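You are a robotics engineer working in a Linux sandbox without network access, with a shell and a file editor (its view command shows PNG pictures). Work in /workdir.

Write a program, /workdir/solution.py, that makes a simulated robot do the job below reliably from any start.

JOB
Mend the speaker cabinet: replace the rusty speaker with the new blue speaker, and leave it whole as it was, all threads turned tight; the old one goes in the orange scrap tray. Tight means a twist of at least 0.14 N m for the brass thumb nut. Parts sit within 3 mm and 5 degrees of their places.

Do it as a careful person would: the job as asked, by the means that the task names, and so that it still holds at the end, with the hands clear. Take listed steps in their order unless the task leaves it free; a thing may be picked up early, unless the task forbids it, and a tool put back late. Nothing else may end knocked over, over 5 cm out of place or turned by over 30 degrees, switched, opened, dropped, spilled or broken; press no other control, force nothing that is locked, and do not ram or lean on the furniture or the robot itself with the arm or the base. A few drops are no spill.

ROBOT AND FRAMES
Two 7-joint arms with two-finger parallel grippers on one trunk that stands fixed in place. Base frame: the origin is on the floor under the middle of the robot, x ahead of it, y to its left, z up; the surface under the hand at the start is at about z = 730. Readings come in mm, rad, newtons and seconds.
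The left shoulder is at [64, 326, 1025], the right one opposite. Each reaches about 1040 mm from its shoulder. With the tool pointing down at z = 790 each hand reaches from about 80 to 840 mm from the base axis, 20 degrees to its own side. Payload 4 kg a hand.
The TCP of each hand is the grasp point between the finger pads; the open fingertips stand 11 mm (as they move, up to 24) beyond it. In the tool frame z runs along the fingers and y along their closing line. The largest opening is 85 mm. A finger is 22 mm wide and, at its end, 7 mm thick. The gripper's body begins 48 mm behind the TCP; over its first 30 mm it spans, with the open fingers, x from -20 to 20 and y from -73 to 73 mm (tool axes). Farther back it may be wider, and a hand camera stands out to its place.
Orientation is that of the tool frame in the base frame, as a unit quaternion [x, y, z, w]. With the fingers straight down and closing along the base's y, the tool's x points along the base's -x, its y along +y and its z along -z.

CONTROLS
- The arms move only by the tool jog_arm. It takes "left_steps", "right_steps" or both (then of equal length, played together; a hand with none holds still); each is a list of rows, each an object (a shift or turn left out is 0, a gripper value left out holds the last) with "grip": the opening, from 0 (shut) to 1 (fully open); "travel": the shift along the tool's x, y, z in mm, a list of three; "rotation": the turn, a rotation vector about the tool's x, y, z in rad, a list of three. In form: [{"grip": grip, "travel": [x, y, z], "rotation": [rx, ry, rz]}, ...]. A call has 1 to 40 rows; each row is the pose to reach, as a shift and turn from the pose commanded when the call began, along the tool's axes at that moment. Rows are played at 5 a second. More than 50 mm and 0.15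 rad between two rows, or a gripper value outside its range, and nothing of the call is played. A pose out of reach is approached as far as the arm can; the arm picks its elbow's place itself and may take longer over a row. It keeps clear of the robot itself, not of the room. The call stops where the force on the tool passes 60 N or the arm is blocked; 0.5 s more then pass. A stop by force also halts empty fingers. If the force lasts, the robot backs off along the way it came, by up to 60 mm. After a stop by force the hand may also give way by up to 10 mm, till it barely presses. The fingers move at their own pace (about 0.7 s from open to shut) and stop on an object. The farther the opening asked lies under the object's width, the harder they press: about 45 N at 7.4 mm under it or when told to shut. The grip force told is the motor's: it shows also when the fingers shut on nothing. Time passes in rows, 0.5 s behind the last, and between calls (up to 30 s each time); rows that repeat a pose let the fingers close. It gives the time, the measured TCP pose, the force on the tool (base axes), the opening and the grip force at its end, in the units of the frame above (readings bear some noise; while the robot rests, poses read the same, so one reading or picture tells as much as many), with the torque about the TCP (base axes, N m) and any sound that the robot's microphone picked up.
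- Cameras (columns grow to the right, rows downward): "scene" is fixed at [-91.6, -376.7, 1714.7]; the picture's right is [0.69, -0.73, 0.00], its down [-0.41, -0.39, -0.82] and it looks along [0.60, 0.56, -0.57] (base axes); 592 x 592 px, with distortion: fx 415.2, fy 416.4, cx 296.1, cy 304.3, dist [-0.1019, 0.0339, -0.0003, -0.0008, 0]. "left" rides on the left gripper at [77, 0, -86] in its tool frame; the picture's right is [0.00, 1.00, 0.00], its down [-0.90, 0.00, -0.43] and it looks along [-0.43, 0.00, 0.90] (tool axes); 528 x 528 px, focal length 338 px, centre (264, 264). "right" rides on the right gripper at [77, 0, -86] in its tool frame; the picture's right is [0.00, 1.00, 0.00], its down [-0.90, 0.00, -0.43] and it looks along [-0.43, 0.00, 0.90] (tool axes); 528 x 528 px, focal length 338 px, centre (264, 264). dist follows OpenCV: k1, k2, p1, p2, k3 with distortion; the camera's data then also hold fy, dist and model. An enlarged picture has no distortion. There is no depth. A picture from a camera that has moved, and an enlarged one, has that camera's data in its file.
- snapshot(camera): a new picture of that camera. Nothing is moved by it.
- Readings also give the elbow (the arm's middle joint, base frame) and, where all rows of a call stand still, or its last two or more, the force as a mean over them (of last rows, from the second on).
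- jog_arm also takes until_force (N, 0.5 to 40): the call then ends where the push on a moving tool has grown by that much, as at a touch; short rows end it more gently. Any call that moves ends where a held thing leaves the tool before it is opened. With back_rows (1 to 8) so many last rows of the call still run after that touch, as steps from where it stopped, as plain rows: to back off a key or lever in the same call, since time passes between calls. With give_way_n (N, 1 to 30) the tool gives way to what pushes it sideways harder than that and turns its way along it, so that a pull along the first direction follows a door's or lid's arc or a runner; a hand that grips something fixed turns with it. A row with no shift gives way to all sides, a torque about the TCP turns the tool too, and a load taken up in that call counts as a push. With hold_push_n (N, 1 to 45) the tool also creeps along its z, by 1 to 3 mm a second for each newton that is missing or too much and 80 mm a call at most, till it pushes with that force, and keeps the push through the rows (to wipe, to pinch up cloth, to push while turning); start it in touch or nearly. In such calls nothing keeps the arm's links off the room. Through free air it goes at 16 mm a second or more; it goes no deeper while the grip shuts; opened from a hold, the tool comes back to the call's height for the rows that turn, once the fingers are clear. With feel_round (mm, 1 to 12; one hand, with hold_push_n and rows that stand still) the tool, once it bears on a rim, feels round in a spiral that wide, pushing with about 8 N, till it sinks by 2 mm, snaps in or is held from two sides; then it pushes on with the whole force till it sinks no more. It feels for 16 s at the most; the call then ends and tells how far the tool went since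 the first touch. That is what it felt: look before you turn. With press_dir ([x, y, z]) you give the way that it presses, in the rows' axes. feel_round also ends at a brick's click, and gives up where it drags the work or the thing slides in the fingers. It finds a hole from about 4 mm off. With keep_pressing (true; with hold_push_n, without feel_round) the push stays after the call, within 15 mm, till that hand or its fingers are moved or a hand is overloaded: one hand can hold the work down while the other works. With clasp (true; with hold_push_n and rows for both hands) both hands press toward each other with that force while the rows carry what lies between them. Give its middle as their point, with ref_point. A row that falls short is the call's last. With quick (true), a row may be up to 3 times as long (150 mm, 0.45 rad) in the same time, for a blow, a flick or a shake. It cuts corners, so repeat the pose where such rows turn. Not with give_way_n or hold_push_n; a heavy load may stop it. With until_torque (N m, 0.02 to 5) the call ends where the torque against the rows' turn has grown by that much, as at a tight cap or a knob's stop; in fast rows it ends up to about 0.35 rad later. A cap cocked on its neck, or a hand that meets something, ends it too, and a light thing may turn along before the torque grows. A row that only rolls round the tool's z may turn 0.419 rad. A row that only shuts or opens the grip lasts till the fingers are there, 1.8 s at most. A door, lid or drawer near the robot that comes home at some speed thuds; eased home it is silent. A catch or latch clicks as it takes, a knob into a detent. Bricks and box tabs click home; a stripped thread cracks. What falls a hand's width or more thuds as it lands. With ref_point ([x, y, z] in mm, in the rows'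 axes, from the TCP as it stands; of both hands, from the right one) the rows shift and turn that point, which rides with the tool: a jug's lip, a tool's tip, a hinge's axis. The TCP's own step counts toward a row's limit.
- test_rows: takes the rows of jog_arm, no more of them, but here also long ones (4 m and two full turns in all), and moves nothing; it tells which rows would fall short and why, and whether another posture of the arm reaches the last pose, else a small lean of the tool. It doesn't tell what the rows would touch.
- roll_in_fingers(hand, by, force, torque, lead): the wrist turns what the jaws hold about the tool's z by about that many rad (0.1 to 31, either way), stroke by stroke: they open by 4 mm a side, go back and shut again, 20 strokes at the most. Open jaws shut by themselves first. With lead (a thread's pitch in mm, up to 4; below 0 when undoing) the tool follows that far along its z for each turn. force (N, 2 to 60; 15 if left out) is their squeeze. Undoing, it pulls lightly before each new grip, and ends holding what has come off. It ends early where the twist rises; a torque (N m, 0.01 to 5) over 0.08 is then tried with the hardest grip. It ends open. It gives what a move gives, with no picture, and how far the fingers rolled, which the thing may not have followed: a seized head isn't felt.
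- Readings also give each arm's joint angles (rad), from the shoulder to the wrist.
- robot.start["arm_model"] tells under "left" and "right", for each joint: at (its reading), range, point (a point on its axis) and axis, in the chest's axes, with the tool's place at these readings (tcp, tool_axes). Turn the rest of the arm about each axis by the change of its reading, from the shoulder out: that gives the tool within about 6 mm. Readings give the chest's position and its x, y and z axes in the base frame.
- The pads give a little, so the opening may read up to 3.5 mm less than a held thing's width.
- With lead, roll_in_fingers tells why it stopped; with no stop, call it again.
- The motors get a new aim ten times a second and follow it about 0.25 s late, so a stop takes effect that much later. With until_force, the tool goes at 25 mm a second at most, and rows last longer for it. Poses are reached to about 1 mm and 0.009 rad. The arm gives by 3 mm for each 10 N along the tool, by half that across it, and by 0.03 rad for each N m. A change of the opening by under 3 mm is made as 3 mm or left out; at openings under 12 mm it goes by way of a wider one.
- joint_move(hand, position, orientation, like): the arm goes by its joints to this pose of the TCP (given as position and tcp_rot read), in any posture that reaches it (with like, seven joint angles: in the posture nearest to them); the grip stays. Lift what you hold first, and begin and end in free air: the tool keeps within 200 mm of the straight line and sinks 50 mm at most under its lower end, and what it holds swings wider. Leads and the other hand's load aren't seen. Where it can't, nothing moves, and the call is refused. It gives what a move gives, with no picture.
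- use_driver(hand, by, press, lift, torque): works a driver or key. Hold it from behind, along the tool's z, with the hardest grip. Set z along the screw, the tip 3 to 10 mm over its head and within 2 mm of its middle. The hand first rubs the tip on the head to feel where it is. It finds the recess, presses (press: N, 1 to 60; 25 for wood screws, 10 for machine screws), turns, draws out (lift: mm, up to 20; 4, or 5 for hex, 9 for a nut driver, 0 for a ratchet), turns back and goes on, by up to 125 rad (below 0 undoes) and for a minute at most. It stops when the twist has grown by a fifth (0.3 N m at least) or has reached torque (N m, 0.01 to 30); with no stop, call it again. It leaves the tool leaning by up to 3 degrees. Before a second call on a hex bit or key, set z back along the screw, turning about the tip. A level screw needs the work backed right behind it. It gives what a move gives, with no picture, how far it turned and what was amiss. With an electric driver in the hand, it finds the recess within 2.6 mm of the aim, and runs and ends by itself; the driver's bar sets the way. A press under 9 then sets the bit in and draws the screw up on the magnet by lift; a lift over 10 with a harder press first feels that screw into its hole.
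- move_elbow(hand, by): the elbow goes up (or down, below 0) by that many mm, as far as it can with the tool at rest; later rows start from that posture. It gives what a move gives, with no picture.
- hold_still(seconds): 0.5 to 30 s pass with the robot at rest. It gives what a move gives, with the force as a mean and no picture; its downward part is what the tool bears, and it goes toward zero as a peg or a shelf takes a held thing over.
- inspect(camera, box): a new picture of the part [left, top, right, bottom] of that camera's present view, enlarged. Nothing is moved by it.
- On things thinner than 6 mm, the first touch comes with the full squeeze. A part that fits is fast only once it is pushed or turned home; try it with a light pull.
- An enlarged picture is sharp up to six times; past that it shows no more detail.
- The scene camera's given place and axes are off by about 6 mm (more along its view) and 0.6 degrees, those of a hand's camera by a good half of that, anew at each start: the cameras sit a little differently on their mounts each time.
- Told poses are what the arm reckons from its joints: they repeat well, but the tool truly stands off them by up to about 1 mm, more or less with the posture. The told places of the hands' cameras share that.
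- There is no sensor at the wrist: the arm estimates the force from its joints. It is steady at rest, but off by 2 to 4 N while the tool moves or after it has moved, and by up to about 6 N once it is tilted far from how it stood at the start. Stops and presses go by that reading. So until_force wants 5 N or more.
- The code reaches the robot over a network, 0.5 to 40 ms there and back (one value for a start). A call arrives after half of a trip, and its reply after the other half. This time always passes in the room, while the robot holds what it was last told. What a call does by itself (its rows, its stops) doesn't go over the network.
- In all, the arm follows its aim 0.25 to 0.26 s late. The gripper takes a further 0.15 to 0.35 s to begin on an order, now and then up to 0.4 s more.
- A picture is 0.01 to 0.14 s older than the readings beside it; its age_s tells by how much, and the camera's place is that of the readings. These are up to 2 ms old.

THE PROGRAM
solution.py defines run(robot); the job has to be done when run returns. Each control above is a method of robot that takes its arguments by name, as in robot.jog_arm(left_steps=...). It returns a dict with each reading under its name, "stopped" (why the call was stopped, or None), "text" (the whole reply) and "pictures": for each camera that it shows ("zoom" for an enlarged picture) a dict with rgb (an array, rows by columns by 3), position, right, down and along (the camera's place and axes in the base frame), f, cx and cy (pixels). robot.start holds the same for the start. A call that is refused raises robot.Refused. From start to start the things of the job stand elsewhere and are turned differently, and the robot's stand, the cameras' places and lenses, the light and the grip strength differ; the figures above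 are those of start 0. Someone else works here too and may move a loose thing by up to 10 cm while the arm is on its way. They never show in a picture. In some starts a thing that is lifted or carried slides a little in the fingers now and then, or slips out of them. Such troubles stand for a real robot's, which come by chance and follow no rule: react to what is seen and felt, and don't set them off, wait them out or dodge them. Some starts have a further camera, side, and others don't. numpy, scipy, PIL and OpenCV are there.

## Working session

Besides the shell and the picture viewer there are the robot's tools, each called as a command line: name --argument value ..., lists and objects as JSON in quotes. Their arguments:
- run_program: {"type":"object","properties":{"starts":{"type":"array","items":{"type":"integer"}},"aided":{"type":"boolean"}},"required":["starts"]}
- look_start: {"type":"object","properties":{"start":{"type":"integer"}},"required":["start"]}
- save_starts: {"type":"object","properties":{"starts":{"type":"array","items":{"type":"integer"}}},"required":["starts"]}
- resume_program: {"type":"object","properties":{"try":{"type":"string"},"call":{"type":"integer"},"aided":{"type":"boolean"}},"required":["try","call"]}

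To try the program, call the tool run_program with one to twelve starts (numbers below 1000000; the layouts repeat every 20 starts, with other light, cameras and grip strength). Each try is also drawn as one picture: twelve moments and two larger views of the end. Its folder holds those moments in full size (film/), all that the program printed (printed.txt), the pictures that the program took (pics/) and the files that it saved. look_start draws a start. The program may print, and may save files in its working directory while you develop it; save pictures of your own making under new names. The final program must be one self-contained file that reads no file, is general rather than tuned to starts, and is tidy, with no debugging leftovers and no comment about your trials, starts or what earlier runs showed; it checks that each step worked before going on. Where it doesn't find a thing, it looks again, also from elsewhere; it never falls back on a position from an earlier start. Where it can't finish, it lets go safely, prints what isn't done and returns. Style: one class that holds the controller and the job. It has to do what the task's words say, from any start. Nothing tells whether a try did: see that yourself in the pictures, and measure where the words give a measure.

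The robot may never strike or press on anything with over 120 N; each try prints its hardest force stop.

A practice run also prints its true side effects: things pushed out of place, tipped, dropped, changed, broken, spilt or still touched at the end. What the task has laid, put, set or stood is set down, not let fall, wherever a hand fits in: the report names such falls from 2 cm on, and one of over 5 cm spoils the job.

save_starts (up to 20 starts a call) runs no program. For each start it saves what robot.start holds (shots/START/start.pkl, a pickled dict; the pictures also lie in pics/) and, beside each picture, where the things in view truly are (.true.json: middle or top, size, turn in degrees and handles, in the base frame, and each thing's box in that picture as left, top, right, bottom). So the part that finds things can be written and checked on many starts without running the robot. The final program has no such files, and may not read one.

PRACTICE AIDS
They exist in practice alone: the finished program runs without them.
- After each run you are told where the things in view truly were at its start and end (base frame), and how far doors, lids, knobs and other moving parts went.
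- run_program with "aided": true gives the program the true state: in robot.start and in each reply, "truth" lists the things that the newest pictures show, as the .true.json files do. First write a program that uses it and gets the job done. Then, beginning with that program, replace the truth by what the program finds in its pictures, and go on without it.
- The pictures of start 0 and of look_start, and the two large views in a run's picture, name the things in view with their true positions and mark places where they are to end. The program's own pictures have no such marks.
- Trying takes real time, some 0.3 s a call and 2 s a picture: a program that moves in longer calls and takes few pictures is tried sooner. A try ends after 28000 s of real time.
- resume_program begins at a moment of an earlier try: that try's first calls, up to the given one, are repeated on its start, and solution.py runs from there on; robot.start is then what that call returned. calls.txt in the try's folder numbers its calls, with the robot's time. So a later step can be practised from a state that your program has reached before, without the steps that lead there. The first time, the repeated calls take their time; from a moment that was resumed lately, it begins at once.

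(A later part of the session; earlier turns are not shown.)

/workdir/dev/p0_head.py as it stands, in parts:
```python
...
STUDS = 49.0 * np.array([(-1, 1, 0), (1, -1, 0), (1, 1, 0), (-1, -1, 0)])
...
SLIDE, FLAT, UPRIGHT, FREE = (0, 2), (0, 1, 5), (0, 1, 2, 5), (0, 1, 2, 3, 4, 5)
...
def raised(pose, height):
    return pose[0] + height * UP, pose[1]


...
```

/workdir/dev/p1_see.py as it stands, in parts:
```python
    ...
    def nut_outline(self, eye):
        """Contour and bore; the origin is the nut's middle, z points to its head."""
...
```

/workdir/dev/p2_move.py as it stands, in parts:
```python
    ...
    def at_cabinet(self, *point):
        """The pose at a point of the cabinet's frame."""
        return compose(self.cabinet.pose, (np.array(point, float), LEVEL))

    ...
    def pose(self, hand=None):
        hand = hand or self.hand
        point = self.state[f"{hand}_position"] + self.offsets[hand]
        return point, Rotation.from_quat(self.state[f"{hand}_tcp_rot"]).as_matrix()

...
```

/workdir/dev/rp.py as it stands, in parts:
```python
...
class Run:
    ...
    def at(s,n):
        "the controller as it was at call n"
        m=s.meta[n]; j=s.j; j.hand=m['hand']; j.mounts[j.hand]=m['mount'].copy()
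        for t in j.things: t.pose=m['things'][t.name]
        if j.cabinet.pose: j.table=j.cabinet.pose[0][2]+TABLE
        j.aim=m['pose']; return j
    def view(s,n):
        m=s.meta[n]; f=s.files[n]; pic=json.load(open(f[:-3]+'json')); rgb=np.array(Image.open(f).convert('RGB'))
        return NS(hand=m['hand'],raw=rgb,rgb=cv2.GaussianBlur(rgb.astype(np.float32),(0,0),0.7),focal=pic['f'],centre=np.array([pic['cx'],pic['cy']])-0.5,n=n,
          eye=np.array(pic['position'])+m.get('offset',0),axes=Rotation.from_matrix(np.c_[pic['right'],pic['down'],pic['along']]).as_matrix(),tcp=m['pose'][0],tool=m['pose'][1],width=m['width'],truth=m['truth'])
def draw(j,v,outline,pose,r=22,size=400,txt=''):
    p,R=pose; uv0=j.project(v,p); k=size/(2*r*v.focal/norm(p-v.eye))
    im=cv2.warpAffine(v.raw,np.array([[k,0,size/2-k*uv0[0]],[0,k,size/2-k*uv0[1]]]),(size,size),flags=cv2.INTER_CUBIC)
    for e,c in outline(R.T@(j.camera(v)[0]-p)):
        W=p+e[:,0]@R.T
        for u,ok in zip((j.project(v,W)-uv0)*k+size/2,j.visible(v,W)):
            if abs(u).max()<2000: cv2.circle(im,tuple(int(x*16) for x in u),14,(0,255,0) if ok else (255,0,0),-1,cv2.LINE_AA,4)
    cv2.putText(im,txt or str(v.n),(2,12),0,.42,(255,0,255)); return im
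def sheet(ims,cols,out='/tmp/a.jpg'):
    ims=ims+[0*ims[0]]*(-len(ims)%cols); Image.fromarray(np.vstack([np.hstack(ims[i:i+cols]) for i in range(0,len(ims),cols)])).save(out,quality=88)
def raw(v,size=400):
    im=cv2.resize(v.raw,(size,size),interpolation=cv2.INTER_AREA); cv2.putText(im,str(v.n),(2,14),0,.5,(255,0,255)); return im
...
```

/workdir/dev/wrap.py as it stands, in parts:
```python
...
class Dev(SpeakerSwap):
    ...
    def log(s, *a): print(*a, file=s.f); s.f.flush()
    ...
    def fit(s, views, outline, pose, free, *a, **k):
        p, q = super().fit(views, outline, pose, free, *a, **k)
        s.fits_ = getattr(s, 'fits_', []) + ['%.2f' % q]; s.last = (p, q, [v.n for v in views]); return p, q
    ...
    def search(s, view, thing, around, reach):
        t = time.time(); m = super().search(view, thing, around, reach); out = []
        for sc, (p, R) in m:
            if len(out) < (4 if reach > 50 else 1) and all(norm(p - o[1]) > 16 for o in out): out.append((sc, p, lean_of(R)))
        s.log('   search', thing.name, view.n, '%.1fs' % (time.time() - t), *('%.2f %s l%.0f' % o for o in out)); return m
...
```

```bash
cd /workdir/dev; cat p3_job.py
```

```text
    # ---------------------------------------------------------------- nuts

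    @staticmethod
    def nut_hold(pose, azimuth, tilt, depth=7, aside=0):
        """The tool on a nut, with the fingertips depth past its head's middle or, across its ends, its own."""
        point, rotation = pose
        tool = facing(azimuth, tilt)
        axis = rotation[:, 2]
        middle = point + (6 + 3 * min(axis[2], 0)) * (1 - abs(axis @ tool[:, 1])) * axis
        return middle + (depth - 7 - PAD) * tool[:, 2] + aside * tool[:, 0], tool

    def nut_grasp(self, nut, pose, facings, margins=(5, 2)):
        """The first of some (azimuth, tilt) from which the fingers fit round a nut, as hold and opening."""
        for margin, (azimuth, tilt), depth, aside in product(margins, facings, (7, 3), (0, 5, -5)):
            hold = self.nut_hold(pose, azimuth, tilt, depth, aside)
            along = abs(pose[1][:, 2] @ hold[1][:, 1])
            opening = 20 * np.sqrt(1 - min(along, 1) ** 2) + 24 * along + 3 + 2 * margin
            if self.fits(hold, opening, margin, nut):
                return hold, opening
        return None

    def righting_grasp(self, nut, pose, margins=(5, 2)):
        """A grasp from which tilting the tool up by a quarter turn raises a nut's head."""
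        heading = azimuth_of(pose[1][:, 2])
        azimuths = self.azimuths(pose[0], heading) if lean_of(pose[1]) > 150 else heading + np.array([0, 8, -8])
        return self.nut_grasp(nut, pose, list(product(azimuths, (-28, -22))), margins)

    def park_nut(self, tilt):
        """Set the held nut down on the free board with the tool at a tilt, so that it is easy to go on with."""
        nut = self.load
        spots = [self.at_cabinet(x, y, BOARD)[0] for x, y in product((10, 50, -15), (335, 285, 235, 185, 385))]
        spots = [spot for spot in spots if self.ground(spot, self.obstacles(), 33) < spot[2] + 1]
        present = self.coordinates(self.aim)[3]
        for choosy, spot in product((True, False), spots):
            for azimuth in self.azimuths(spot, present):
                rotation = facing(azimuth, tilt) @ nut.grasp[1]
                place = spot + (10 + 2 * abs(rotation[2, 2])) * UP, rotation
                goal = self.tool_for(place)
                if self.fits(raised(goal, 9), 34, 6) and (not choosy or lean_of(rotation) < 45 or all(
                        self.righting_grasp(nut, (place[0], spin(twist) @ rotation), [8]) for twist in (-20, 20))):
                    plumb = self.pose_at(np.r_[place[0] + 40 * UP, azimuth, 0, 0])
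                    if tilt > 50:
                        self.travel(plumb)
                    self.put_down(goal)
                    if tilt > 50:
                        self.travel(plumb)
                    return
        raise RuntimeError(f"there is no room for {nut.name}")

    def retrieve(self, nut):
        """Bring a nut that has strayed or fallen over one step nearer to standing on the free board."""
        point, rotation = nut.pose
        lean, heading = lean_of(rotation), azimuth_of(rotation[:, 2])
        righting = lean > 45 and self.righting_grasp(nut, nut.pose)
        first = heading if 30 < lean < 150 else self.bearing(point)
        azimuths = sorted(yaw_of(self.cabinet.pose[1]) + np.arange(0, 360, 10), key=lambda a: abs(wrap(a - first, 90)))
        facings = [(azimuth, tilt) for tilt in (0, 15, -15, 28, -28, 40) for azimuth in azimuths]
        grasp = righting or self.nut_grasp(nut, nut.pose, facings)
        if grasp:
            self.take(nut, *grasp)
            self.park_nut(self.coordinates(grasp[0])[4] + (min(lean, 90) if righting else 0))
        else:
            self.drag(nut)

    def drag(self, nut):
        """Draw a nut out of a nook with the shut fingertips on top of it."""
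        point, axis, others = nut.pose[0], nut.pose[1][:, 2], self.obstacles(nut)
        ways = sorted((spin(heading)[:, 0] for heading in range(0, 360, 15)),
                      key=lambda way: self.ground(point + np.outer(range(5, 41, 5), way), others, 14).sum())
        way = ways[self.passes % 4]
        top = point + 6 * axis * [1, 1, 0] + (10 + 2 * abs(axis[2])) * UP
        for tilt, aside, azimuth in product((0, 15, -15, 28, -28), (0, 4, 8), self.azimuths(point, azimuth_of(-way))):
            tool = facing(azimuth, tilt)
            pose = top + aside * way - self.fingertip(0) * tool[:, 2] + 11 * np.sin(np.radians(tilt)) * tool[:, 0], tool
            if self.fits(pose, 0, 1.5, nut):
                self.travel(raised(pose, 8), 0)
                self.lower(pose)
                self.move(raised(self.aim, -3), stride=2)
                self.move((self.aim[0] + 25 * way, tool), stride=3, until_force=15)
                self.move(raised(self.aim, 35))
                nut.pose = point + 12 * way, nut.pose[1]
                return
        raise RuntimeError(f"{nut.name} lies out of the fingers' reach")

    def on_stud(self, nut):
        return lean_of(nut.pose[1]) < 12 and norm((self.in_cabinet(nut.pose[0]) - nut.stud)[:2]) < 5

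    def turning_hold(self, point, roll, tilt):
        """The tool on a nut on its stud, with the wrist rolled from its middle."""
        return self.nut_hold((point, LEVEL), self.bearing(point) + roll, tilt, 7 - 0.15 * tilt)

    def turning_range(self, nut):
        """The least tilt with which the arm can work a nut on its stud, and how far it can swing either way."""
        point = self.at_cabinet(*nut.stud + (SEAT + THREAD) * UP)[0]
        for tilt in (0, 15, 25):
            rolls = [roll for roll in range(45, ROLL + 1, 5) if self.reaches(self.turning_hold(point, roll, tilt))]
            if rolls:
                return tilt, max(rolls)
        raise LookupError(f"the stud of {nut.name} is out of reach")

    def stroke(self, nut, sense, grip=13):
        """Turn a nut by one swing of the wrist: off its stud for sense 1 and, pushing lightly, on for -1."""
        tilt, roll = self.turning_range(nut)
        self.move(self.turning_hold(nut.pose[0], -sense * roll, tilt))
        self.grip(grip)
        nut.pose = raised(nut.pose, max(sense * LEAD * roll / 180, SEAT - self.in_cabinet(nut.pose[0])[2]))
        self.move(self.turning_hold(nut.pose[0] + min(sense, 0) * UP, sense * roll, tilt))

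    def unscrew(self, nut):
        """Turn a nut until a light pull takes it off its stud."""
        tilt, roll = self.turning_range(nut)
        hold = self.turning_hold(nut.pose[0], -roll, tilt)
        nut.pose, nut.tight = (nut.pose[0], LEVEL), False
        self.travel(raised(hold, 22), 32)
        self.descend(hold)
        grip = 0
        while self.in_cabinet(nut.pose[0])[2] < SEAT + THREAD + 3:
            self.stroke(nut, 1, grip)
            if self.in_cabinet(nut.pose[0])[2] > SEAT + THREAD - 0.4:
                hold, height = self.aim, self.pose()[0][2]
                self.move(raised(hold, 5), stride=2)
                if self.pose()[0][2] > height + 3:
                    nut.pose = raised(nut.pose, self.pose()[0][2] - height)
                    self.lift(nut)
                    return
                self.move(hold)
            self.grip(29)
            grip = 13
        raise RuntimeError(f"{nut.name} does not come off")

    def thread(self, nut):
        """Put the held nut on its stud, and let go of it."""
        stud = self.thing("the stud", self.stud_outline, radius=12, level=10, match=0.35)
        stud.pose = self.at_cabinet(*nut.stud)
        tool = facing(self.bearing(stud.pose[0]) + 40 * (self.passes % 3 - 1), self.turning_range(nut)[0])
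        rotation = spin(yaw_of(tool @ nut.grasp[1]))
        self.travel(raised(self.tool_for((stud.pose[0], rotation)), SEAT + THREAD + 35))
        self.refine(stud, (0, 1), (2.5, 1.5, 1, 0.6))
        place = raised((stud.pose[0], rotation), SEAT + THREAD)
        self.insert(place, STUD - FLANGE - THREAD)
        self.release(0)
        nut.pose = place

    def tighten(self, nut):
        """Run a nut down its stud and turn it tight.

        The last turn is rolled about the tool's own axis. Where the tool has to lean, that is
        only done for a short way at a time.
        """
        tilt, roll = self.turning_range(nut)
        strokes = round(5.6 * 180 / roll)
        for _ in range(8):
            for _ in range(strokes):
                self.stroke(nut, -1)
                self.grip(29)
            holds = [self.turning_hold(nut.pose[0], 0, lean) for lean in range(tilt + 1)]
            self.move(next(hold for hold in holds if self.reaches(hold)))
            angle = 0.5 if tilt else 6
            reply = self.call("roll_in_fingers", hand=self.hand, by=angle, force=20, torque=TIGHT, lead=LEAD)
            self.aim = self.pose()
            self.grip(29)
            if "torque asked for" in reply["text"]:
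                nut.tight = True
                self.move(raised(self.aim, 35))
                return
            strokes = 1
        raise RuntimeError(f"{nut.name} does not get tight")

    # ----------------------------------------------------------- the steps
    # Each returns True when it finds its work done.

    def find_cabinet(self):
        self.use("left")
        self.locate(self.panel, np.array([660, 130, self.table + RIM - TABLE], float), self.calibrate)
        self.cabinet.pose = self.rusty.pose = raised(self.panel.pose, -RIM)
        self.table = self.cabinet.pose[0][2] + TABLE
        for nut in self.nuts:
            nut.pose = self.at_cabinet(*nut.stud + SEAT * UP)
        return True

    def find_parts(self):
        self.use("right")
        if not self.calibrate(self.panel, self.panel.pose[0]):
            return False
        for thing in (self.blue, self.tray):
            self.locate(thing, self.at_cabinet(0, -280, BOARD)[0])
        return True

    def open_cabinet(self):
        self.use("left")
        self.locate(self.panel)
        if self.in_cabinet(self.panel.pose[0])[2] < 10 and lean_of(self.panel.pose[1]) < 5:
            return True
        place = self.fetch(self.panel, self.at_cabinet(-126, 290, BOARD - self.panel.bottom))
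        self.put_down(self.tool_for(place))
        return False

    def remove_nut(self, nut):
        self.locate(nut)
        if lean_of(nut.pose[1]) < 12 and self.in_cabinet(nut.pose[0])[1] > 150:
            return True
        if self.on_stud(nut):
            self.unscrew(nut)
            self.park_nut(self.turning_range(nut)[0])
        else:
            self.retrieve(nut)
        return False

    def scrap_speaker(self):
        self.use_nearer_hand(self.cabinet, self.tray)
        self.locate(self.tray)
        self.locate(self.rusty)
        point, rotation = compose(invert(self.tray.pose), self.rusty.pose)
        if norm(point[:2]) < 30 and point[2] < 8 and lean_of(rotation) < 4:
            return True
        place = self.fetch(self.rusty, raised(self.tray.pose, 4))
        self.travel(raised(self.tool_for(place), 40))
        place = compose(invert(self.tray.pose), place)
        if not self.refine(self.tray, FLAT, (5, 3, 2)):
            raise RuntimeError("the scrap tray is no longer where it was")
        self.check_load()
        goal = self.tool_for(compose(self.tray.pose, place))
        self.move(raised(goal, 32))
        self.lower(goal)
        self.release()
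        return False

    def fit_speaker(self):
        self.use_nearer_hand(self.cabinet, self.blue)
        self.locate(self.blue)
        x, y, z = self.in_cabinet(self.blue.pose[0])
        if np.hypot(x, y) < 4 and z < 1.5 and lean_of(self.blue.pose[1]) < 1.5:
            return True
        if np.hypot(x, y) > 100 and not self.register(self.baffle_outline):
            raise RuntimeError("the studs do not show")
        place = self.fetch(self.blue, self.cabinet.pose)
        self.travel(raised(self.tool_for(place), STUD + 14))
        self.insert(place, STUD)
        self.press(8)
        self.release()
        return False

    def refit_nut(self, nut):
        self.use("left")
        self.locate(nut)
        if self.on_stud(nut):
            if nut.tight and self.in_cabinet(nut.pose[0])[2] < SEAT + 1.3:
                return True
            self.unscrew(nut)
        else:
            azimuths = self.azimuths(nut.pose[0], self.bearing(nut.pose[0]) + 40 * (self.passes % 3 - 1))
            facings = list(product(azimuths, [self.turning_range(nut)[0]]))
            grasp = lean_of(nut.pose[1]) < 6 and self.nut_grasp(nut, nut.pose, facings)
            if not grasp:
                self.retrieve(nut)
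                return False
            self.take(nut, *grasp)
        self.thread(nut)
        self.tighten(nut)
        return False

    def close_cabinet(self):
        self.locate(self.panel)
        x, y, z = self.in_cabinet(self.panel.pose[0])
        if "snap" in self.sounds and np.hypot(x, y) < 4 and z < RIM + 1.5:
            return True
        place = self.fetch(self.panel, self.at_cabinet(0, 0, RIM + 1))
        self.sounds = ""
        self.travel(raised(self.tool_for(place), 22))
        self.insert(place, -self.panel.bottom)
        for force in (15, 25, 35, 44):
            if "snap" not in self.sounds:
                self.press(force)
        self.release()
        return False

    # ------------------------------------------------------------- the job

    def finish(self, step):
        """Repeat a step until it finds its work done; tells whether it did."""
        searches = 0
        for self.passes in range(20):
            try:
                if step():
                    return True
            except (RuntimeError, LookupError, self.robot.Refused) as setback:
                print(f"Setback: {setback}.")
                try:
                    self.recover()
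                except (RuntimeError, self.robot.Refused) as hitch:
                    print(f"While going clear: {hitch}.")
                searches += isinstance(setback, LookupError)
                if searches > 1:
                    break
        return False

    def steps(self):
        return [("find the cabinet", self.find_cabinet),
                ("find the new speaker and the tray", self.find_parts),
                ("take the back panel off", self.open_cabinet),
                *((f"take {nut.name} off", partial(self.remove_nut, nut)) for nut in self.nuts),
                ("put the rusty speaker in the tray", self.scrap_speaker),
                ("set the new speaker on the studs", self.fit_speaker),
                *((f"turn {nut.name} on tight", partial(self.refit_nut, nut)) for nut in reversed(self.nuts)),
                ("see all nuts in their seats", partial(self.register, self.fixings_outline)),
                ("snap the back panel on", self.close_cabinet)]

    def mend(self):
        steps = self.steps()
        while steps and self.finish(steps[0][1]):
            steps.pop(0)
        self.finish(lambda: self.retreat() or True)
        print("Not done: " + "; ".join(what for what, _ in steps) + "." if steps else "The cabinet is mended.")


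def run(robot):
    SpeakerSwap(robot).mend()
```

```bash
cd /workdir; ls runs | tail -30; cat dev/wrap.py; cat dev/an.py
```

```text
021_start216
022_start203
023_start220
023_start221
023_start225
023_start227
023_start234
023_start236
023_start240
023_start254
024_start254
025_start254
026_start221
026_start234
027_start221
027_start225
027_start227
027_start254
028_start312
028_start313
028_start314
028_start315
028_start316
028_start317
028_start318
028_start319
028_start325
028_start334
028_start339
028_start354


# ======================= development wrapper =======================
import pickle, time, traceback, base64, zlib
np.set_printoptions(precision=1, suppress=True, linewidth=250)
class Stop(Exception): pass
class Dev(SpeakerSwap):
    def __init__(s, robot):
        s.n = 0; s.f = open('log.txt', 'w'); s.meta = {}; s.stepno = 0; s.marks = {}
        if RESUME:
            d = pickle.loads(zlib.decompress(base64.b64decode(RESUME)))
            real = dict(robot.start); robot.start.update(d['start']); super().__init__(robot); s.state = dict(d['state']); s.state.update(real)
            for k, v in d['attrs'].items(): setattr(s, k, v)
            for t, v in zip(s.things, d['things']): vars(t).update(v)
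            s.stepno = d['stepno']; s.start0 = d['start']
        else:
            super().__init__(robot)
            s.start0 = {k: v for k, v in robot.start.items() if k != 'truth'}
            s.start0['pictures'] = {h: dict(robot.start['pictures'][h], rgb=np.zeros((528, 1, 3), np.uint8)) for h in HANDS}
    def log(s, *a): print(*a, file=s.f); s.f.flush()
    def say(s, *a): s.log('##', *a); print('%.0f' % s.state['t'], *a)
    def call(s, control, **kw):
        try: o = super().call(control, **kw)
        except s.robot.Refused as e:
            s.log('REFUSED', control, e); raise
        s.n += 1; h = s.hand
        if control == 'hold_still': return o
        if control == 'inspect':
            s.meta[s.n] = dict(hand=h, pose=s.pose(), width=s.width(), mount=s.mounts[h].copy(), offset=s.offsets[h].copy(), truth=o.get('truth'), things={t.name: t.pose for t in s.things}); s.truth = o.get('truth')
            return o
        c = s.coordinates(s.pose()); rows = kw.get(h + '_steps', [])
        s.log('%4d %6.1f %s %-4s%2d' % (s.n, o['t'], h[0], control[:4], len(rows)), s.pose()[0], c[3:], 'F', np.array(s.state[h + '_ft_force']), 'T %.2f' % s.state[h + '_torque'][2], 'w', s.width(), 'q', np.array(s.state[h + '_joint angles'])[[2, 3, 5, 6]],
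              {k: v for k, v in kw.items() if k in ('until_force', 'hold_push_n', 'feel_round')} or '',
              [l[:170] for l in o['text'].split('\n') if not l.startswith(('left_', 'right_', 'chest', 'head', 't:', 'left joints', 'right joints', 'stops so far'))] or '')
        return o
    def view_from(s, picture, hand):
        v = super().view_from(picture, hand); v.n = s.n; return v
    def fit(s, views, outline, pose, free, *a, **k):
        p, q = super().fit(views, outline, pose, free, *a, **k)
        s.fits_ = getattr(s, 'fits_', []) + ['%.2f' % q]; s.last = (p, q, [v.n for v in views]); return p, q
    def report(s, what, thing, ok):
        p = thing.pose if ok else s.last[0] if hasattr(s, 'last') else None
        s.log('   >', what, thing.name, ok, *((p[0], 'yaw %.1f lean %.1f head %.0f' % (yaw_of(p[1]), lean_of(p[1]), azimuth_of(p[1][:, 2])), s.last[2]) if p else ()), ' '.join(getattr(s, 'fits_', []))); s.fits_ = []
    def measure(s, thing, around):
        ok = super().measure(thing, around); s.report('measure', thing, ok); return ok
    def refine(s, thing, *a):
        ok = super().refine(thing, *a); s.report('refine', thing, ok); return ok
    def calibrate(s, thing, around):
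        ok = super().calibrate(thing, around); s.report('calibrate', thing, ok); s.log('   mount', s.mounts[s.hand] * [1, 1, 1, 573, 573, 573], s.offsets[s.hand]); return ok
    def register(s, o):
        ok = super().register(o); s.report('register', s.cabinet, ok); return ok
    def search(s, view, thing, around, reach):
        t = time.time(); m = super().search(view, thing, around, reach); out = []
        for sc, (p, R) in m:
            if len(out) < (4 if reach > 50 else 1) and all(norm(p - o[1]) > 16 for o in out): out.append((sc, p, lean_of(R)))
        s.log('   search', thing.name, view.n, '%.1fs' % (time.time() - t), *('%.2f %s l%.0f' % o for o in out)); return m
    def lower(s, goal):
        r = super().lower(goal); s.log('   short %.1f' % r, (s.pose()[0] - goal[0])[:2]); return r
    def recover(s):
        s.log(traceback.format_exc()[-700:]); super().recover()
    def steps(s): return super().steps()[s.stepno:LAST]
    def finish(s, step):
        s.marks[s.stepno] = dict(call=s.n, stepno=s.stepno, start=s.start0, state={k: v for k, v in s.state.items() if k not in ('pictures', 'truth')},
            attrs={k: getattr(s, k) for k in ('hand', 'aim', 'table', 'sounds')} | {k: {h: m.copy() for h, m in getattr(s, k).items()} for k in ('mounts', 'offsets')},
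            things=[{k: v for k, v in vars(t).items() if k in ('pose', 'grasp', 'taken_at', 'doubted', 'stuck', 'tight', 'tumbles')} for t in s.things])
        s.log('==== step', s.stepno, 'call', s.n); ok = super().finish(step); s.stepno += 1; return ok
#HOOKS
def run(robot):
    d = Job(robot)
    try: d.mend()
    except Stop: pass
    finally:
        print('t', d.state['t']); pickle.dump(dict(meta=d.meta, marks=d.marks), open('meta.pkl', 'wb'))
"an.py RUNPREFIX : anomalies in the logs"
import sys,glob,re
for d in sorted(glob.glob(f'/workdir/runs/{sys.argv[1]}*')):
    try: L=open(d+'/log.txt').read().split('\n')
    except OSError: continue
    out=[]; step=None; low=[]; T=0; sh=[]; last=''
    for l in L:
        if l.startswith('===='): step=l.split()[2]
        m=re.match(r' *(\d+) +[\d.]+ [lr] ',l)
        if m: last=m.group(1)
        tag=f'  s{step} c{last} '
        if l.startswith(('RuntimeError','LookupError','REFUSED','##')): out.append(tag+l[:150])
        if '   >' in l:
            if ' False' in l: out.append(tag+re.sub(r' yaw \S+| head \S+','',l.strip())[:150])
            else:
                q=max(map(float,l.split('] ')[-1].split())) if 'calibrate' not in l else float(l.split()[-1])
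                if q<0.66: low.append(f"s{step}:{' '.join(l.split(' True')[0].split()[1:]).replace('the ','')}={q}")
                lean=float(re.search(r'lean (\S+)',l).group(1))
                if lean>5: out.append(tag+re.sub(r' yaw \S+','',l.strip())[:110])
        if 'short' in l and l.startswith('   short'):
            v=float(l.split()[1]); sh.append(v)
        m=re.search(r' T (\S+) ',l)
        if m: T=max(T,abs(float(m.group(1))))
        if re.search(r"feel_round|out of reach|blocked|passed its|thud|crack|left the tool",l): out.append(tag+re.sub(r' q \[[^]]*\]','',l[12:])[:210])
    print(d.split('/')[-1],'Tmax',T,'short',sh and (min(sh),max(sh)),*low); 
    if out: print('\n'.join(out))
```

```bash
cd /workdir; for d in runs/028*; do echo "== $d"; grep -n -i -E "feel|False|Setback" $d/log.txt | head -12; done 2>/dev/null | cut -c1-200 | head -120
```

```text
== runs/028_start312
== runs/028_start313
615:   > measure nut 1 False [685.5 477.9 763. ] yaw 100.0 lean 45.0 head -80 [644, 648] 0.00 0.00 0.00 0.00 0.00 0.00 0.00 0.00 0.00 0.00 0.00 0.00 0.00 0.00 0.00 0.00
== runs/028_start314
169:   > measure nut 1 False [636.7 207.  755. ] yaw 162.3 lean 89.9 head -18 [161, 166] 0.10 0.12 0.06 0.13 0.10 0.00 0.08 0.03 0.12 0.12 0.11 0.13 0.00 0.00 0.09 0.09
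679:   > refine nut 2 False [731.1  -7.3 814.8] yaw -26.1 lean 0.2 head -51 [685] 0.50
== runs/028_start315
== runs/028_start316
614:   > refine nut 2 False [731.2  40.9 815.1] yaw -26.9 lean 0.1 head 164 [647] 0.47
733:   > refine nut 1 False [696.  426.5 755.2] yaw -0.0 lean 0.1 head -136 [767] 0.01
755:   > measure nut 1 False [707.2 431.5 759.5] yaw 139.1 lean 88.9 head -41 [775, 779] 0.01 0.02 0.04 0.02 0.02 0.01 0.01 0.04 0.04 0.06 0.04 0.02 0.00 0.02 0.04 0.04
== runs/028_start317
654:   > measure nut 1 False [683.6 477.8 760.6] yaw -159.5 lean 90.0 head 20 [670, 674] 0.00 0.00 0.00 0.00 0.00 0.00 0.00 0.00 0.00 0.00 0.00 0.00 0.00 0.00 0.00 0.00
== runs/028_start318
== runs/028_start319
583:   > refine nut 2 False [729.1  41.  815. ] yaw -27.5 lean 0.2 head 49 [616] 0.47
590: 622 1318.9 l jog_ 6 [727.5  43.7 801.4] [-64.   16.    0.6] F [1.  0.1 2.2] T 0.18 w 18.0 q [0.3 0.9 1.  1. ] {'hold_push_n': 8, 'feel_round': 3} ['the left tool went since the first touch: [-0.2
== runs/028_start325
498: 527 1072.3 l jog_ 6 [731.  288.9 802.1] [-43.2   0.5   0.6] F [1.4 0.1 1.8] T 0.15 w 17.9 q [0.7 0.9 1.3 1. ] {'hold_push_n': 8, 'feel_round': 3} ['the left tool went since the first touch: [1.0,
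649:   > measure nut 1 False [657.8 450.5 770.2] yaw 160.2 lean 90.3 head -20 [663, 667] 0.05 0.05 0.07 0.07 0.04 0.06 0.03 0.04 0.00 0.03 0.00 0.02 0.02 0.02 0.00 0.03
740: 766 1638.6 l jog_ 6 [680.6 241.3 844.2] [90.2 -0.2  0.1] F [4.2 0.8 0.1] T -0.01 w 17.9 q [ 1.   1.1  1.4 -1.3] {'hold_push_n': 8, 'feel_round': 3} ['the left tool went since the first touch: [-1
== runs/028_start334
605:   > refine nut 2 False [729.6 -10.2 812.5] yaw -26.0 lean 0.3 head 170 [638] 0.48
== runs/028_start339
611:   > refine nut 2 False [729.6  39.6 812.1] yaw -27.4 lean 0.2 head 128 [644] 0.42
618: 650 1346.5 l jog_ 6 [727.9  44.3 800.8] [-63.5  15.   -0.5] F [-0.9  0.4  0.6] T -0.07 w 18.0 q [0.3 0.8 1.1 1. ] {'hold_push_n': 8, 'feel_round': 3} ['the left tool went since the first touch: [
== runs/028_start354
```

```bash
cd /workdir; cat dev/rp.py; sed -n 595,640p runs/028_start339/log.txt | cut -c1-330; ls runs/028_start339/pics | tail -30
```

```text
"offline harness on the pictures of a run"
import pickle,glob,sys,time,os,json
import numpy as np
from PIL import Image
np.set_printoptions(precision=2,suppress=True,linewidth=200)
D='/workdir/dev/'
exec(''.join(open(D+f).read() for f in ('p0_head.py','p1_see.py','p2_move.py','p3_job.py')))
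NS=SimpleNamespace
class Run:
    def __init__(s,name):
        s.dir=f'/workdir/runs/{name}/'; d=pickle.load(open(s.dir+'meta.pkl','rb')); s.meta,s.marks=d['meta'],d['marks']
        fs=sorted(glob.glob(s.dir+'pics/*_zoom.png'),key=lambda f:int(os.path.basename(f).split('_')[0])); s.files=dict(zip(list(s.meta)[::-1],fs[::-1]))
        s.j=SpeakerSwap(NS(start=list(s.marks.values())[0]['start']))
    def at(s,n):
        "the controller as it was at call n"
        m=s.meta[n]; j=s.j; j.hand=m['hand']; j.mounts[j.hand]=m['mount'].copy()
        for t in j.things: t.pose=m['things'][t.name]
        if j.cabinet.pose: j.table=j.cabinet.pose[0][2]+TABLE
        j.aim=m['pose']; return j
    def view(s,n):
        m=s.meta[n]; f=s.files[n]; pic=json.load(open(f[:-3]+'json')); rgb=np.array(Image.open(f).convert('RGB'))
        return NS(hand=m['hand'],raw=rgb,rgb=cv2.GaussianBlur(rgb.astype(np.float32),(0,0),0.7),focal=pic['f'],centre=np.array([pic['cx'],pic['cy']])-0.5,n=n,
          eye=np.array(pic['position'])+m.get('offset',0),axes=Rotation.from_matrix(np.c_[pic['right'],pic['down'],pic['along']]).as_matrix(),tcp=m['pose'][0],tool=m['pose'][1],width=m['width'],truth=m['truth'])
def draw(j,v,outline,pose,r=22,size=400,txt=''):
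    p,R=pose; uv0=j.project(v,p); k=size/(2*r*v.focal/norm(p-v.eye))
    im=cv2.warpAffine(v.raw,np.array([[k,0,size/2-k*uv0[0]],[0,k,size/2-k*uv0[1]]]),(size,size),flags=cv2.INTER_CUBIC)
    for e,c in outline(R.T@(j.camera(v)[0]-p)):
        W=p+e[:,0]@R.T
        for u,ok in zip((j.project(v,W)-uv0)*k+size/2,j.visible(v,W)):
            if abs(u).max()<2000: cv2.circle(im,tuple(int(x*16) for x in u),14,(0,255,0) if ok else (255,0,0),-1,cv2.LINE_AA,4)
    cv2.putText(im,txt or str(v.n),(2,12),0,.42,(255,0,255)); return im
def sheet(ims,cols,out='/tmp/a.jpg'):
    ims=ims+[0*ims[0]]*(-len(ims)%cols); Image.fromarray(np.vstack([np.hstack(ims[i:i+cols]) for i in range(0,len(ims),cols)])).save(out,quality=88)
def raw(v,size=400):
    im=cv2.resize(v.raw,(size,size),interpolation=cv2.INTER_AREA); cv2.putText(im,str(v.n),(2,14),0,.5,(255,0,255)); return im
if __name__=='__main__':
    r=Run(sys.argv[1]); sheet([raw(r.view(int(n)),int(sys.argv[3])) for n in sys.argv[4:]],int(sys.argv[2]))
 624 1306.6 l jog_ 1 [687.4 369.  828.9] [63.9  0.1 -0.2] F [-0.3 -0.9  0.8] T -0.09 w 84.7 q [ 0.9  1.1  1.3 -0.6] {'until_force': 15} 
   search nut 2 626 0.0s 1.00 [689.7 374.3 754.7] l0
 627 1312.6 l jog_20 [692.  378.  828.6] [-86.1  -0.   -0.3] F [ 0.  -0.6 -0.6] T -0.22 w 84.7 q [0.3 1.  1.2 1.8]  
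 628 1314.0 l jog_ 4 [693.2 379.3 829.4] [-116.    -0.2   -0.1] F [-1.8 -0.2 -0.2] T -0.20 w 84.7 q [0.2 1.  1.2 2.2]  
   search nut 2 630 0.1s 1.04 [689.4 373.7 754.7] l0
   > measure nut 2 True [689.7 374.  754.5] yaw -0.0 lean 0.1 head 43 [626, 630] 0.88 0.86 0.38 0.26 0.43 0.37 0.33 0.18 0.88 0.86 0.37 0.26 0.40 0.21 0.38 0.37
 631 1317.1 l jog_ 1 [693.1 379.1 829.2] [-115.9   -0.2   -0.1] F [-1.8 -0.2  0.1] T -0.21 w 33.1 q [0.2 1.  1.2 2.2]  
 632 1319.8 l jog_11 [685.4 376.7 811.8] [-36.   14.8  -0.4] F [-1.1  0.4  0.2] T -0.13 w 33.1 q [0.4 1.4 0.9 1.2]  
   > refine nut 2 True [689.2 374.1 754.5] yaw 0.0 lean 0.1 head 43 [634] 0.67
 635 1322.9 l jog_ 6 [685.9 376.6 776.4] [-35.7  14.9  -0. ] F [-1.8 -1.4  1.2] T 0.07 w 33.1 q [0.4 1.4 0.8 1.3] {'until_force': 8} 
 636 1324.2 l jog_ 1 [685.9 376.5 776.4] [-35.8  14.9  -0. ] F [-1.8 -1.4  1.1] T 0.06 w 18.0 q [0.4 1.4 0.8 1.3]  
 637 1326.3 l jog_ 8 [686.2 376.8 794.7] [-35.8  14.9   0.1] F [-1.   0.2 -1.6] T -0.27 w 18.0 q [0.4 1.4 0.8 1.3]  
 638 1327.3 l jog_ 2 [685.4 376.3 860.7] [-35.8  14.8   0.1] F [-2.2 -0.1 -0.8] T -0.12 w 18.0 q [0.4 1.3 1.  1.2]  
 639 1329.7 l jog_ 9 [728.1  43.2 860.6] [-63.4  14.9   0.2] F [-1.7  0.1  0.2] T -0.05 w 18.0 q [0.4 0.8 1.2 1. ]  
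 640 1331.2 l jog_ 2 [728.   43.7 835.5] [-63.3  15.1   0.1] F [-1.  -0.5 -0.1] T -0.02 w 18.0 q [0.4 0.8 1.1 1. ] {'until_force': 15} 
   > refine the stud True [730.4  38.4 758.7] yaw 0.5 lean 0.0 head 0 [642] 0.50
   > refine nut 2 False [729.6  39.6 812.1] yaw -27.4 lean 0.2 head 128 [644] 0.42
 645 1334.5 l jog_ 2 [729.   42.4 812. ] [-63.3  15.1   0.1] F [-2.1 -0.4  0.1] T 0.08 w 18.0 q [0.3 0.8 1.1 1. ]  
 646 1336.1 l jog_ 9 [728.9  41.9 809. ] [-63.3  15.1   0.1] F [-1.7  0.   1.8] T 0.01 w 18.0 q [0.3 0.8 1.1 1. ] {'until_force': 5} ["stopped in row 5 (left hand): the force on the tool changed by as much as was asked; the commanded pose now lies on the row's line, as far along as the tool got"]
 647 1337.4 l jog_ 7 [729.   41.9 809. ] [-63.7  15.    0.1] F [-1.9 -0.2  1. ] T 0.00 w 18.0 q [0.3 0.8 1.1 1. ] {'until_force': 5} ["stopped in row 4 (left hand): the force on the tool changed by as much as was asked; the commanded pose now lies on the row's line, as far along as the tool got"]
 648 1338.7 l jog_ 7 [728.9  41.9 809. ] [-63.7  14.8   0.1] F [-2.2 -0.7  0.2] T 0.04 w 18.0 q [0.3 0.8 1.1 1. ] {'until_force': 6} ["stopped in row 4 (left hand): the force on the tool changed by as much as was asked; the commanded pose now lies on the row's line, as far along as the tool got"]
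 649 1340.2 l jog_ 7 [728.9  42.  809. ] [-63.7  14.8   0.1] F [-1.3 -1.3  0.3] T 0.01 w 18.0 q [0.3 0.8 1.1 1. ] {'until_force': 8} ["stopped in row 5 (left hand): the force on the tool changed by as much as was asked; the commanded pose now lies on the row's line, as far along as the tool got"]
   short 7.5 [ 0.3 -0.1]
 650 1346.5 l jog_ 6 [727.9  44.3 800.8] [-63.5  15.   -0.5] F [-0.9  0.4  0.6] T -0.07 w 18.0 q [0.3 0.8 1.1 1. ] {'hold_push_n': 8, 'feel_round': 3} ['the left tool went since the first touch: [-2.2, 2.9, -8.3]', 'stopped in row 6 (left hand): it sank and bears again, or is held from two sides; the commanded pose is now the me
 651 1347.6 l jog_ 1 [727.8  44.4 800.7] [-63.4  15.   -0.5] F [-1.2  0.8  0.7] T -0.06 w 29.9 q [0.3 0.8 1.1 1. ]  
 652 1351.4 l jog_16 [727.1  35.  803.5] [51.5 15.2 -0. ] F [-0.5 -1.1  0.3] T -0.27 w 29.9 q [ 0.9  0.5  1.4 -1.2]  
 653 1353.3 l jog_ 1 [726.3  35.4 803.3] [51.7 15.2  0. ] F [-3.   0.6  0.3] T -0.33 w 19.7 q [ 0.9  0.5  1.4 -1.2]  
 654 1357.8 l jog_20 [730.   45.3 803. ] [-91.3  14.9  -0.2] F [-4.4  1.6  1.5] T -0.21 w 19.7 q [0.2 0.6 1.3 1.4]  
 655 1358.5 l jog_ 1 [730.6  45.1 803. ] [-98.2  14.8  -0.3] F [-5.5  2.   1.6] T -0.17 w 19.7 q [0.2 0.4 1.4 1.5]  
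 656 1359.9 l jog_ 1 [730.7  45.  803.2] [-98.2  14.9  -0.3] F [-1.9 -0.9 -0.6] T -0.17 w 28.4 q [0.2 0.4 1.4 1.5]  
 657 1364.6 l jog_20 [726.5  35.2 802.8] [44.4 15.1  0. ] F [-1.1 -1.1  1.4] T -0.26 w 28.4 q [ 0.9  0.6  1.3 -1.1]  
 658 1365.3 l jog_ 1 [727.2  35.  802.8] [51.4 15.1 -0.1] F [-1.5 -1.4  1.3] T -0.27 w 28.4 q [ 0.9  0.5  1.4 -1.3]  
 659 1366.5 l jog_ 1 [726.8  35.9 802.6] [51.6 15.2  0.2] F [-5.7  0.8  2.1] T -0.27 w 18.3 q [ 0.9  0.5  1.4 -1.3]  
 660 1371.0 l jog_20 [730.   44.6 802.5] [-91.1  14.8  -0.2] F [-5.4  2.8  1.9] T -0.04 w 18.0 q [0.2 0.6 1.3 1.4]  
 661 1371.7 l jog_ 1 [730.5  44.6 802.4] [-98.3  14.8  -0.1] F [-3.8  2.4  2.2] T -0.07 w 18.0 q [0.1 0.4 1.4 1.5]  
 662 1373.1 l jog_ 1 [730.5  44.5 802.6] [-98.3  14.7   0. ] F [-1.3 -0.7 -0.2] T -0.07 w 29.6 q [0.1 0.5 1.4 1.5]  
 663 1377.6 l jog_20 [726.1  36.  801.7] [44.7 15.1 -0. ] F [-0.9 -1.7 -0.4] T -0.14 w 29.6 q [ 0.8  0.6  1.3 -1.1]  
 664 1378.6 l jog_ 1 [727.2  34.1 802.9] [51.8 15.2 -0.1] F [-1.7 -1.1  1.3] T -0.28 w 29.6 q [ 0.9  0.5  1.4 -1.3]  
 665 1380.5 l jog_ 1 [725.9  34.8 802.7] [51.3 15.2  0.2] F [-5.1  1.8  2.3] T -0.26 w 19.1 q [ 0.9  0.5  1.4 -1.3]  
 666 1385.0 l jog_20 [729.9  44.3 802.3] [-91.5  14.7  -0.1] F [-4.4  1.4  1.7] T -0.03 w 18.0 q [0.1 0.6 1.3 1.4]  
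 667 1385.7 l jog_ 1 [730.4  44.2 802.2] [-98.4  14.8   0.1] F [-3.8  2.3  1.1] T -0.12 w 18.0 q [0.1 0.5 1.4 1.5]  
 668 1387.3 l jog_ 1 [731.1  43.2 801.2] [-98.4  14.8  -0. ] F [-2.2 -1.2 -0.7] T -0.04 w 29.6 q [0.1 0.4 1.4 1.5]  
 669 1391.8 l jog_20 [727.1  35.1 802.6] [44.5 15.1 -0.1] F [-1.7 -0.2  0.8] T -0.22 w 29.6 q [ 0.8  0.6  1.3 -1.1]  
 670 1392.5 l jog_ 1 [727.4  35.3 802.3] [51.6 15.2  0.1] F [-0.8 -1.3  0.6] T -0.20 w 29.6 q [ 0.9  0.5  1.4 -1.3]  
 671 1394.2 l jog_ 1 [726.1  34.5 802.3] [51.7 15.1  0.3] F [-5.3  1.1  2. ] T -0.25 w 19.7 q [ 0.9  0.5  1.4 -1.3]  
 672 1398.7 l jog_20 [730.1  43.7 802.1] [-91.3  14.6   0. ] F [-2.8  1.7  2.3] T -0.12 w 18.3 q [0.1 0.6 1.3 1.4]  
824_zoom.json
824_zoom.png
828_zoom.json
828_zoom.png
832_zoom.json
832_zoom.png
841_zoom.json
841_zoom.png
843_zoom.json
843_zoom.png
886_zoom.json
886_zoom.png
890_zoom.json
890_zoom.png
893_zoom.json
893_zoom.png
897_zoom.json
897_zoom.png
900_zoom.json
900_zoom.png
904_zoom.json
904_zoom.png
909_zoom.json
909_zoom.png
916_zoom.json
916_zoom.png
927_zoom.json
927_zoom.png
931_zoom.json
931_zoom.png
```

```bash
cd /workdir/dev; cat > t23.py <<'E'
from rp import *
ims=[]
for name,a,b in (('028_start339',642,644),('028_start319',614,616),('028_start316',645,647)):
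    r=Run(name)
    j=r.at(a); v=r.view(a)
    stud=j.at_cabinet(*STUDS[1])
    p,q=j.fit([v],j.stud_outline,stud,(0,1),(2.5,1.5,1,.6))
    ims.append(raw(v,330)); ims.append(draw(j,v,j.stud_outline,p,r=22,size=330,txt='%s %.2f %s'%(name[-3:],q,(p[0]-stud[0]).round(1))))
    j=r.at(b); v=r.view(b); nut=j.nuts[1]
    p,q=j.fit([v],j.nut_outline,nut.pose,SLIDE,(5,3.5,2.5,1.5,1,.7))
    ims.append(draw(j,v,j.nut_outline,nut.pose,size=330,txt='before')); ims.append(draw(j,v,j.nut_outline,p,size=330,txt='%.2f %s'%(q,(p[0]-nut.pose[0]).round(1))))
sheet(ims,4)
E
python3 t23.py
```

```text
(no output)
```

View /tmp/a.jpg

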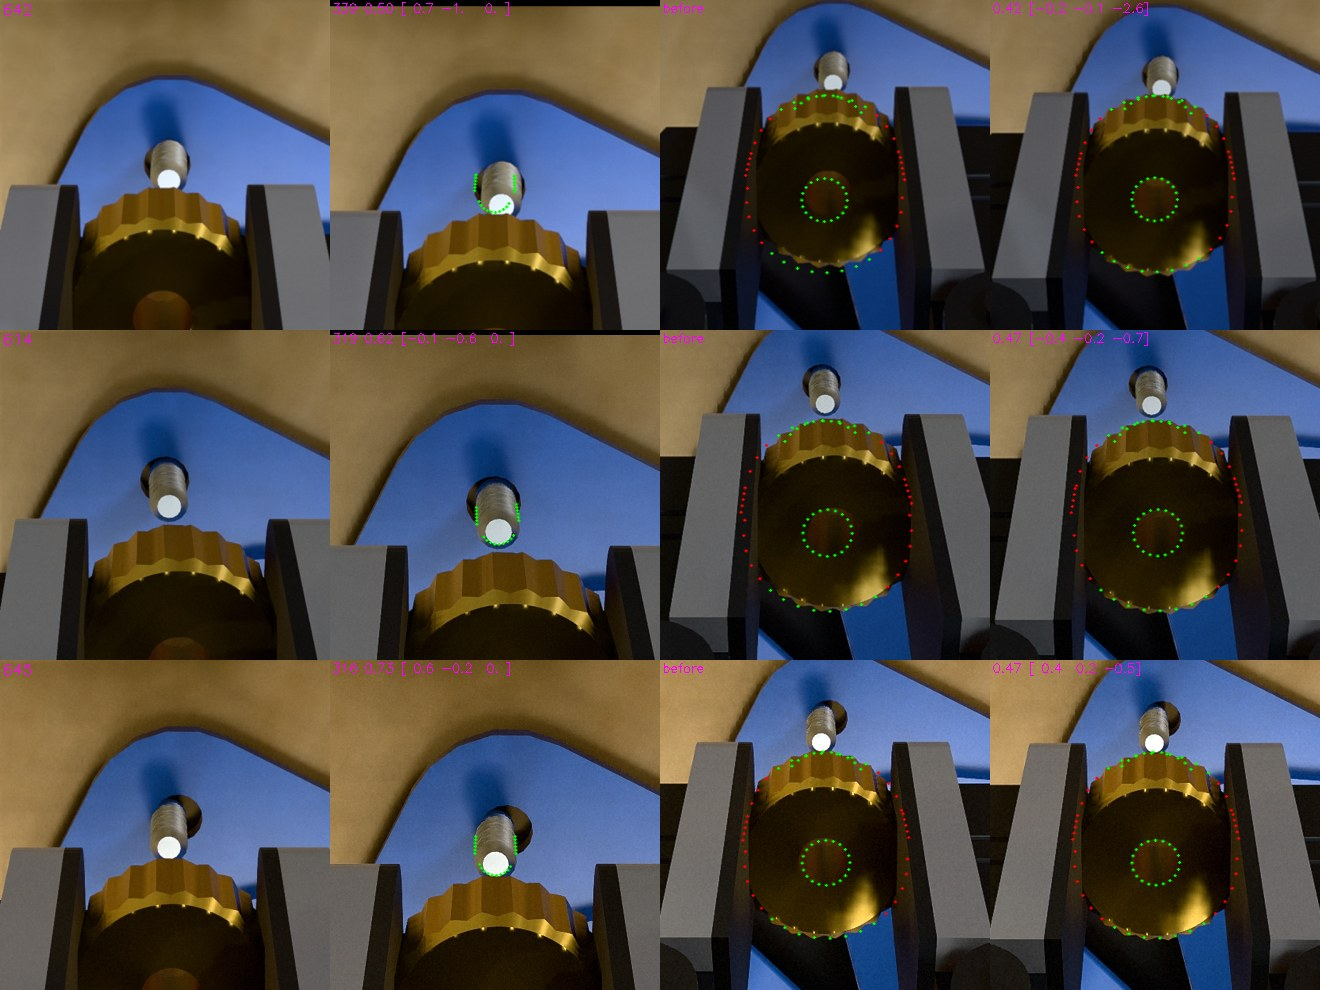

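```bash
cd /workdir/dev; cat > t24.py <<'E'
from rp import *
import re
rows=[];ims=[]
for d in sorted(glob.glob('/workdir/runs/028*')+glob.glob('/workdir/runs/020*')):
    name=d.split('/')[-1]; r=Run(name); L=open(d+'/log.txt').read().split('\n')
    for i,l in enumerate(L):
        if 'refine the stud' in l:
            a=int(re.search(r'\[(\d+)\]',l).group(1)); b=int(re.search(r'\[(\d+)\]',L[i+1]).group(1)); k=int(re.search(r'nut (\d)',L[i+1]).group(1))-1
            j=r.at(b); v=r.view(b); nut=j.nuts[k]
            sp=(5,3.5,2.5,1.5,1,.7)
            p,q=j.fit([v],j.nut_outline,nut.pose,SLIDE,sp)
            p2,q2=j.fit([v],lambda e:[(x,None) for x,c in j.nut_outline(e)],nut.pose,SLIDE,sp)
            j=r.at(a); v=r.view(a); stud=j.at_cabinet(*STUDS[k])
            s,sq=j.fit([v],j.stud_outline,stud,(0,1),(2.5,1.5,1,.6))
            rows.append((q,q2,norm(p[0]-p2[0]),sq,norm(s[0]-stud[0])))
            ims.append(draw(j,v,j.stud_outline,raised(s,0),r=14,size=130,txt='%s %.2f'%(name[-3:],sq)))
rows=np.array(rows); print(len(rows)); print(np.percentile(rows,[0,5,25,50,75,95,100],axis=0))
sheet(ims[:96],12)
E
python3 t24.py
```

```text
96
[[0.42 0.69 0.   0.45 0.07]
 [0.5  0.72 0.   0.71 0.16]
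 [0.88 0.89 0.01 0.81 0.32]
 [0.92 0.92 0.01 0.88 0.53]
 [0.94 0.94 0.03 0.95 0.82]
 [0.98 0.96 0.16 1.   1.19]
 [0.98 0.98 0.31 1.   1.45]]
```

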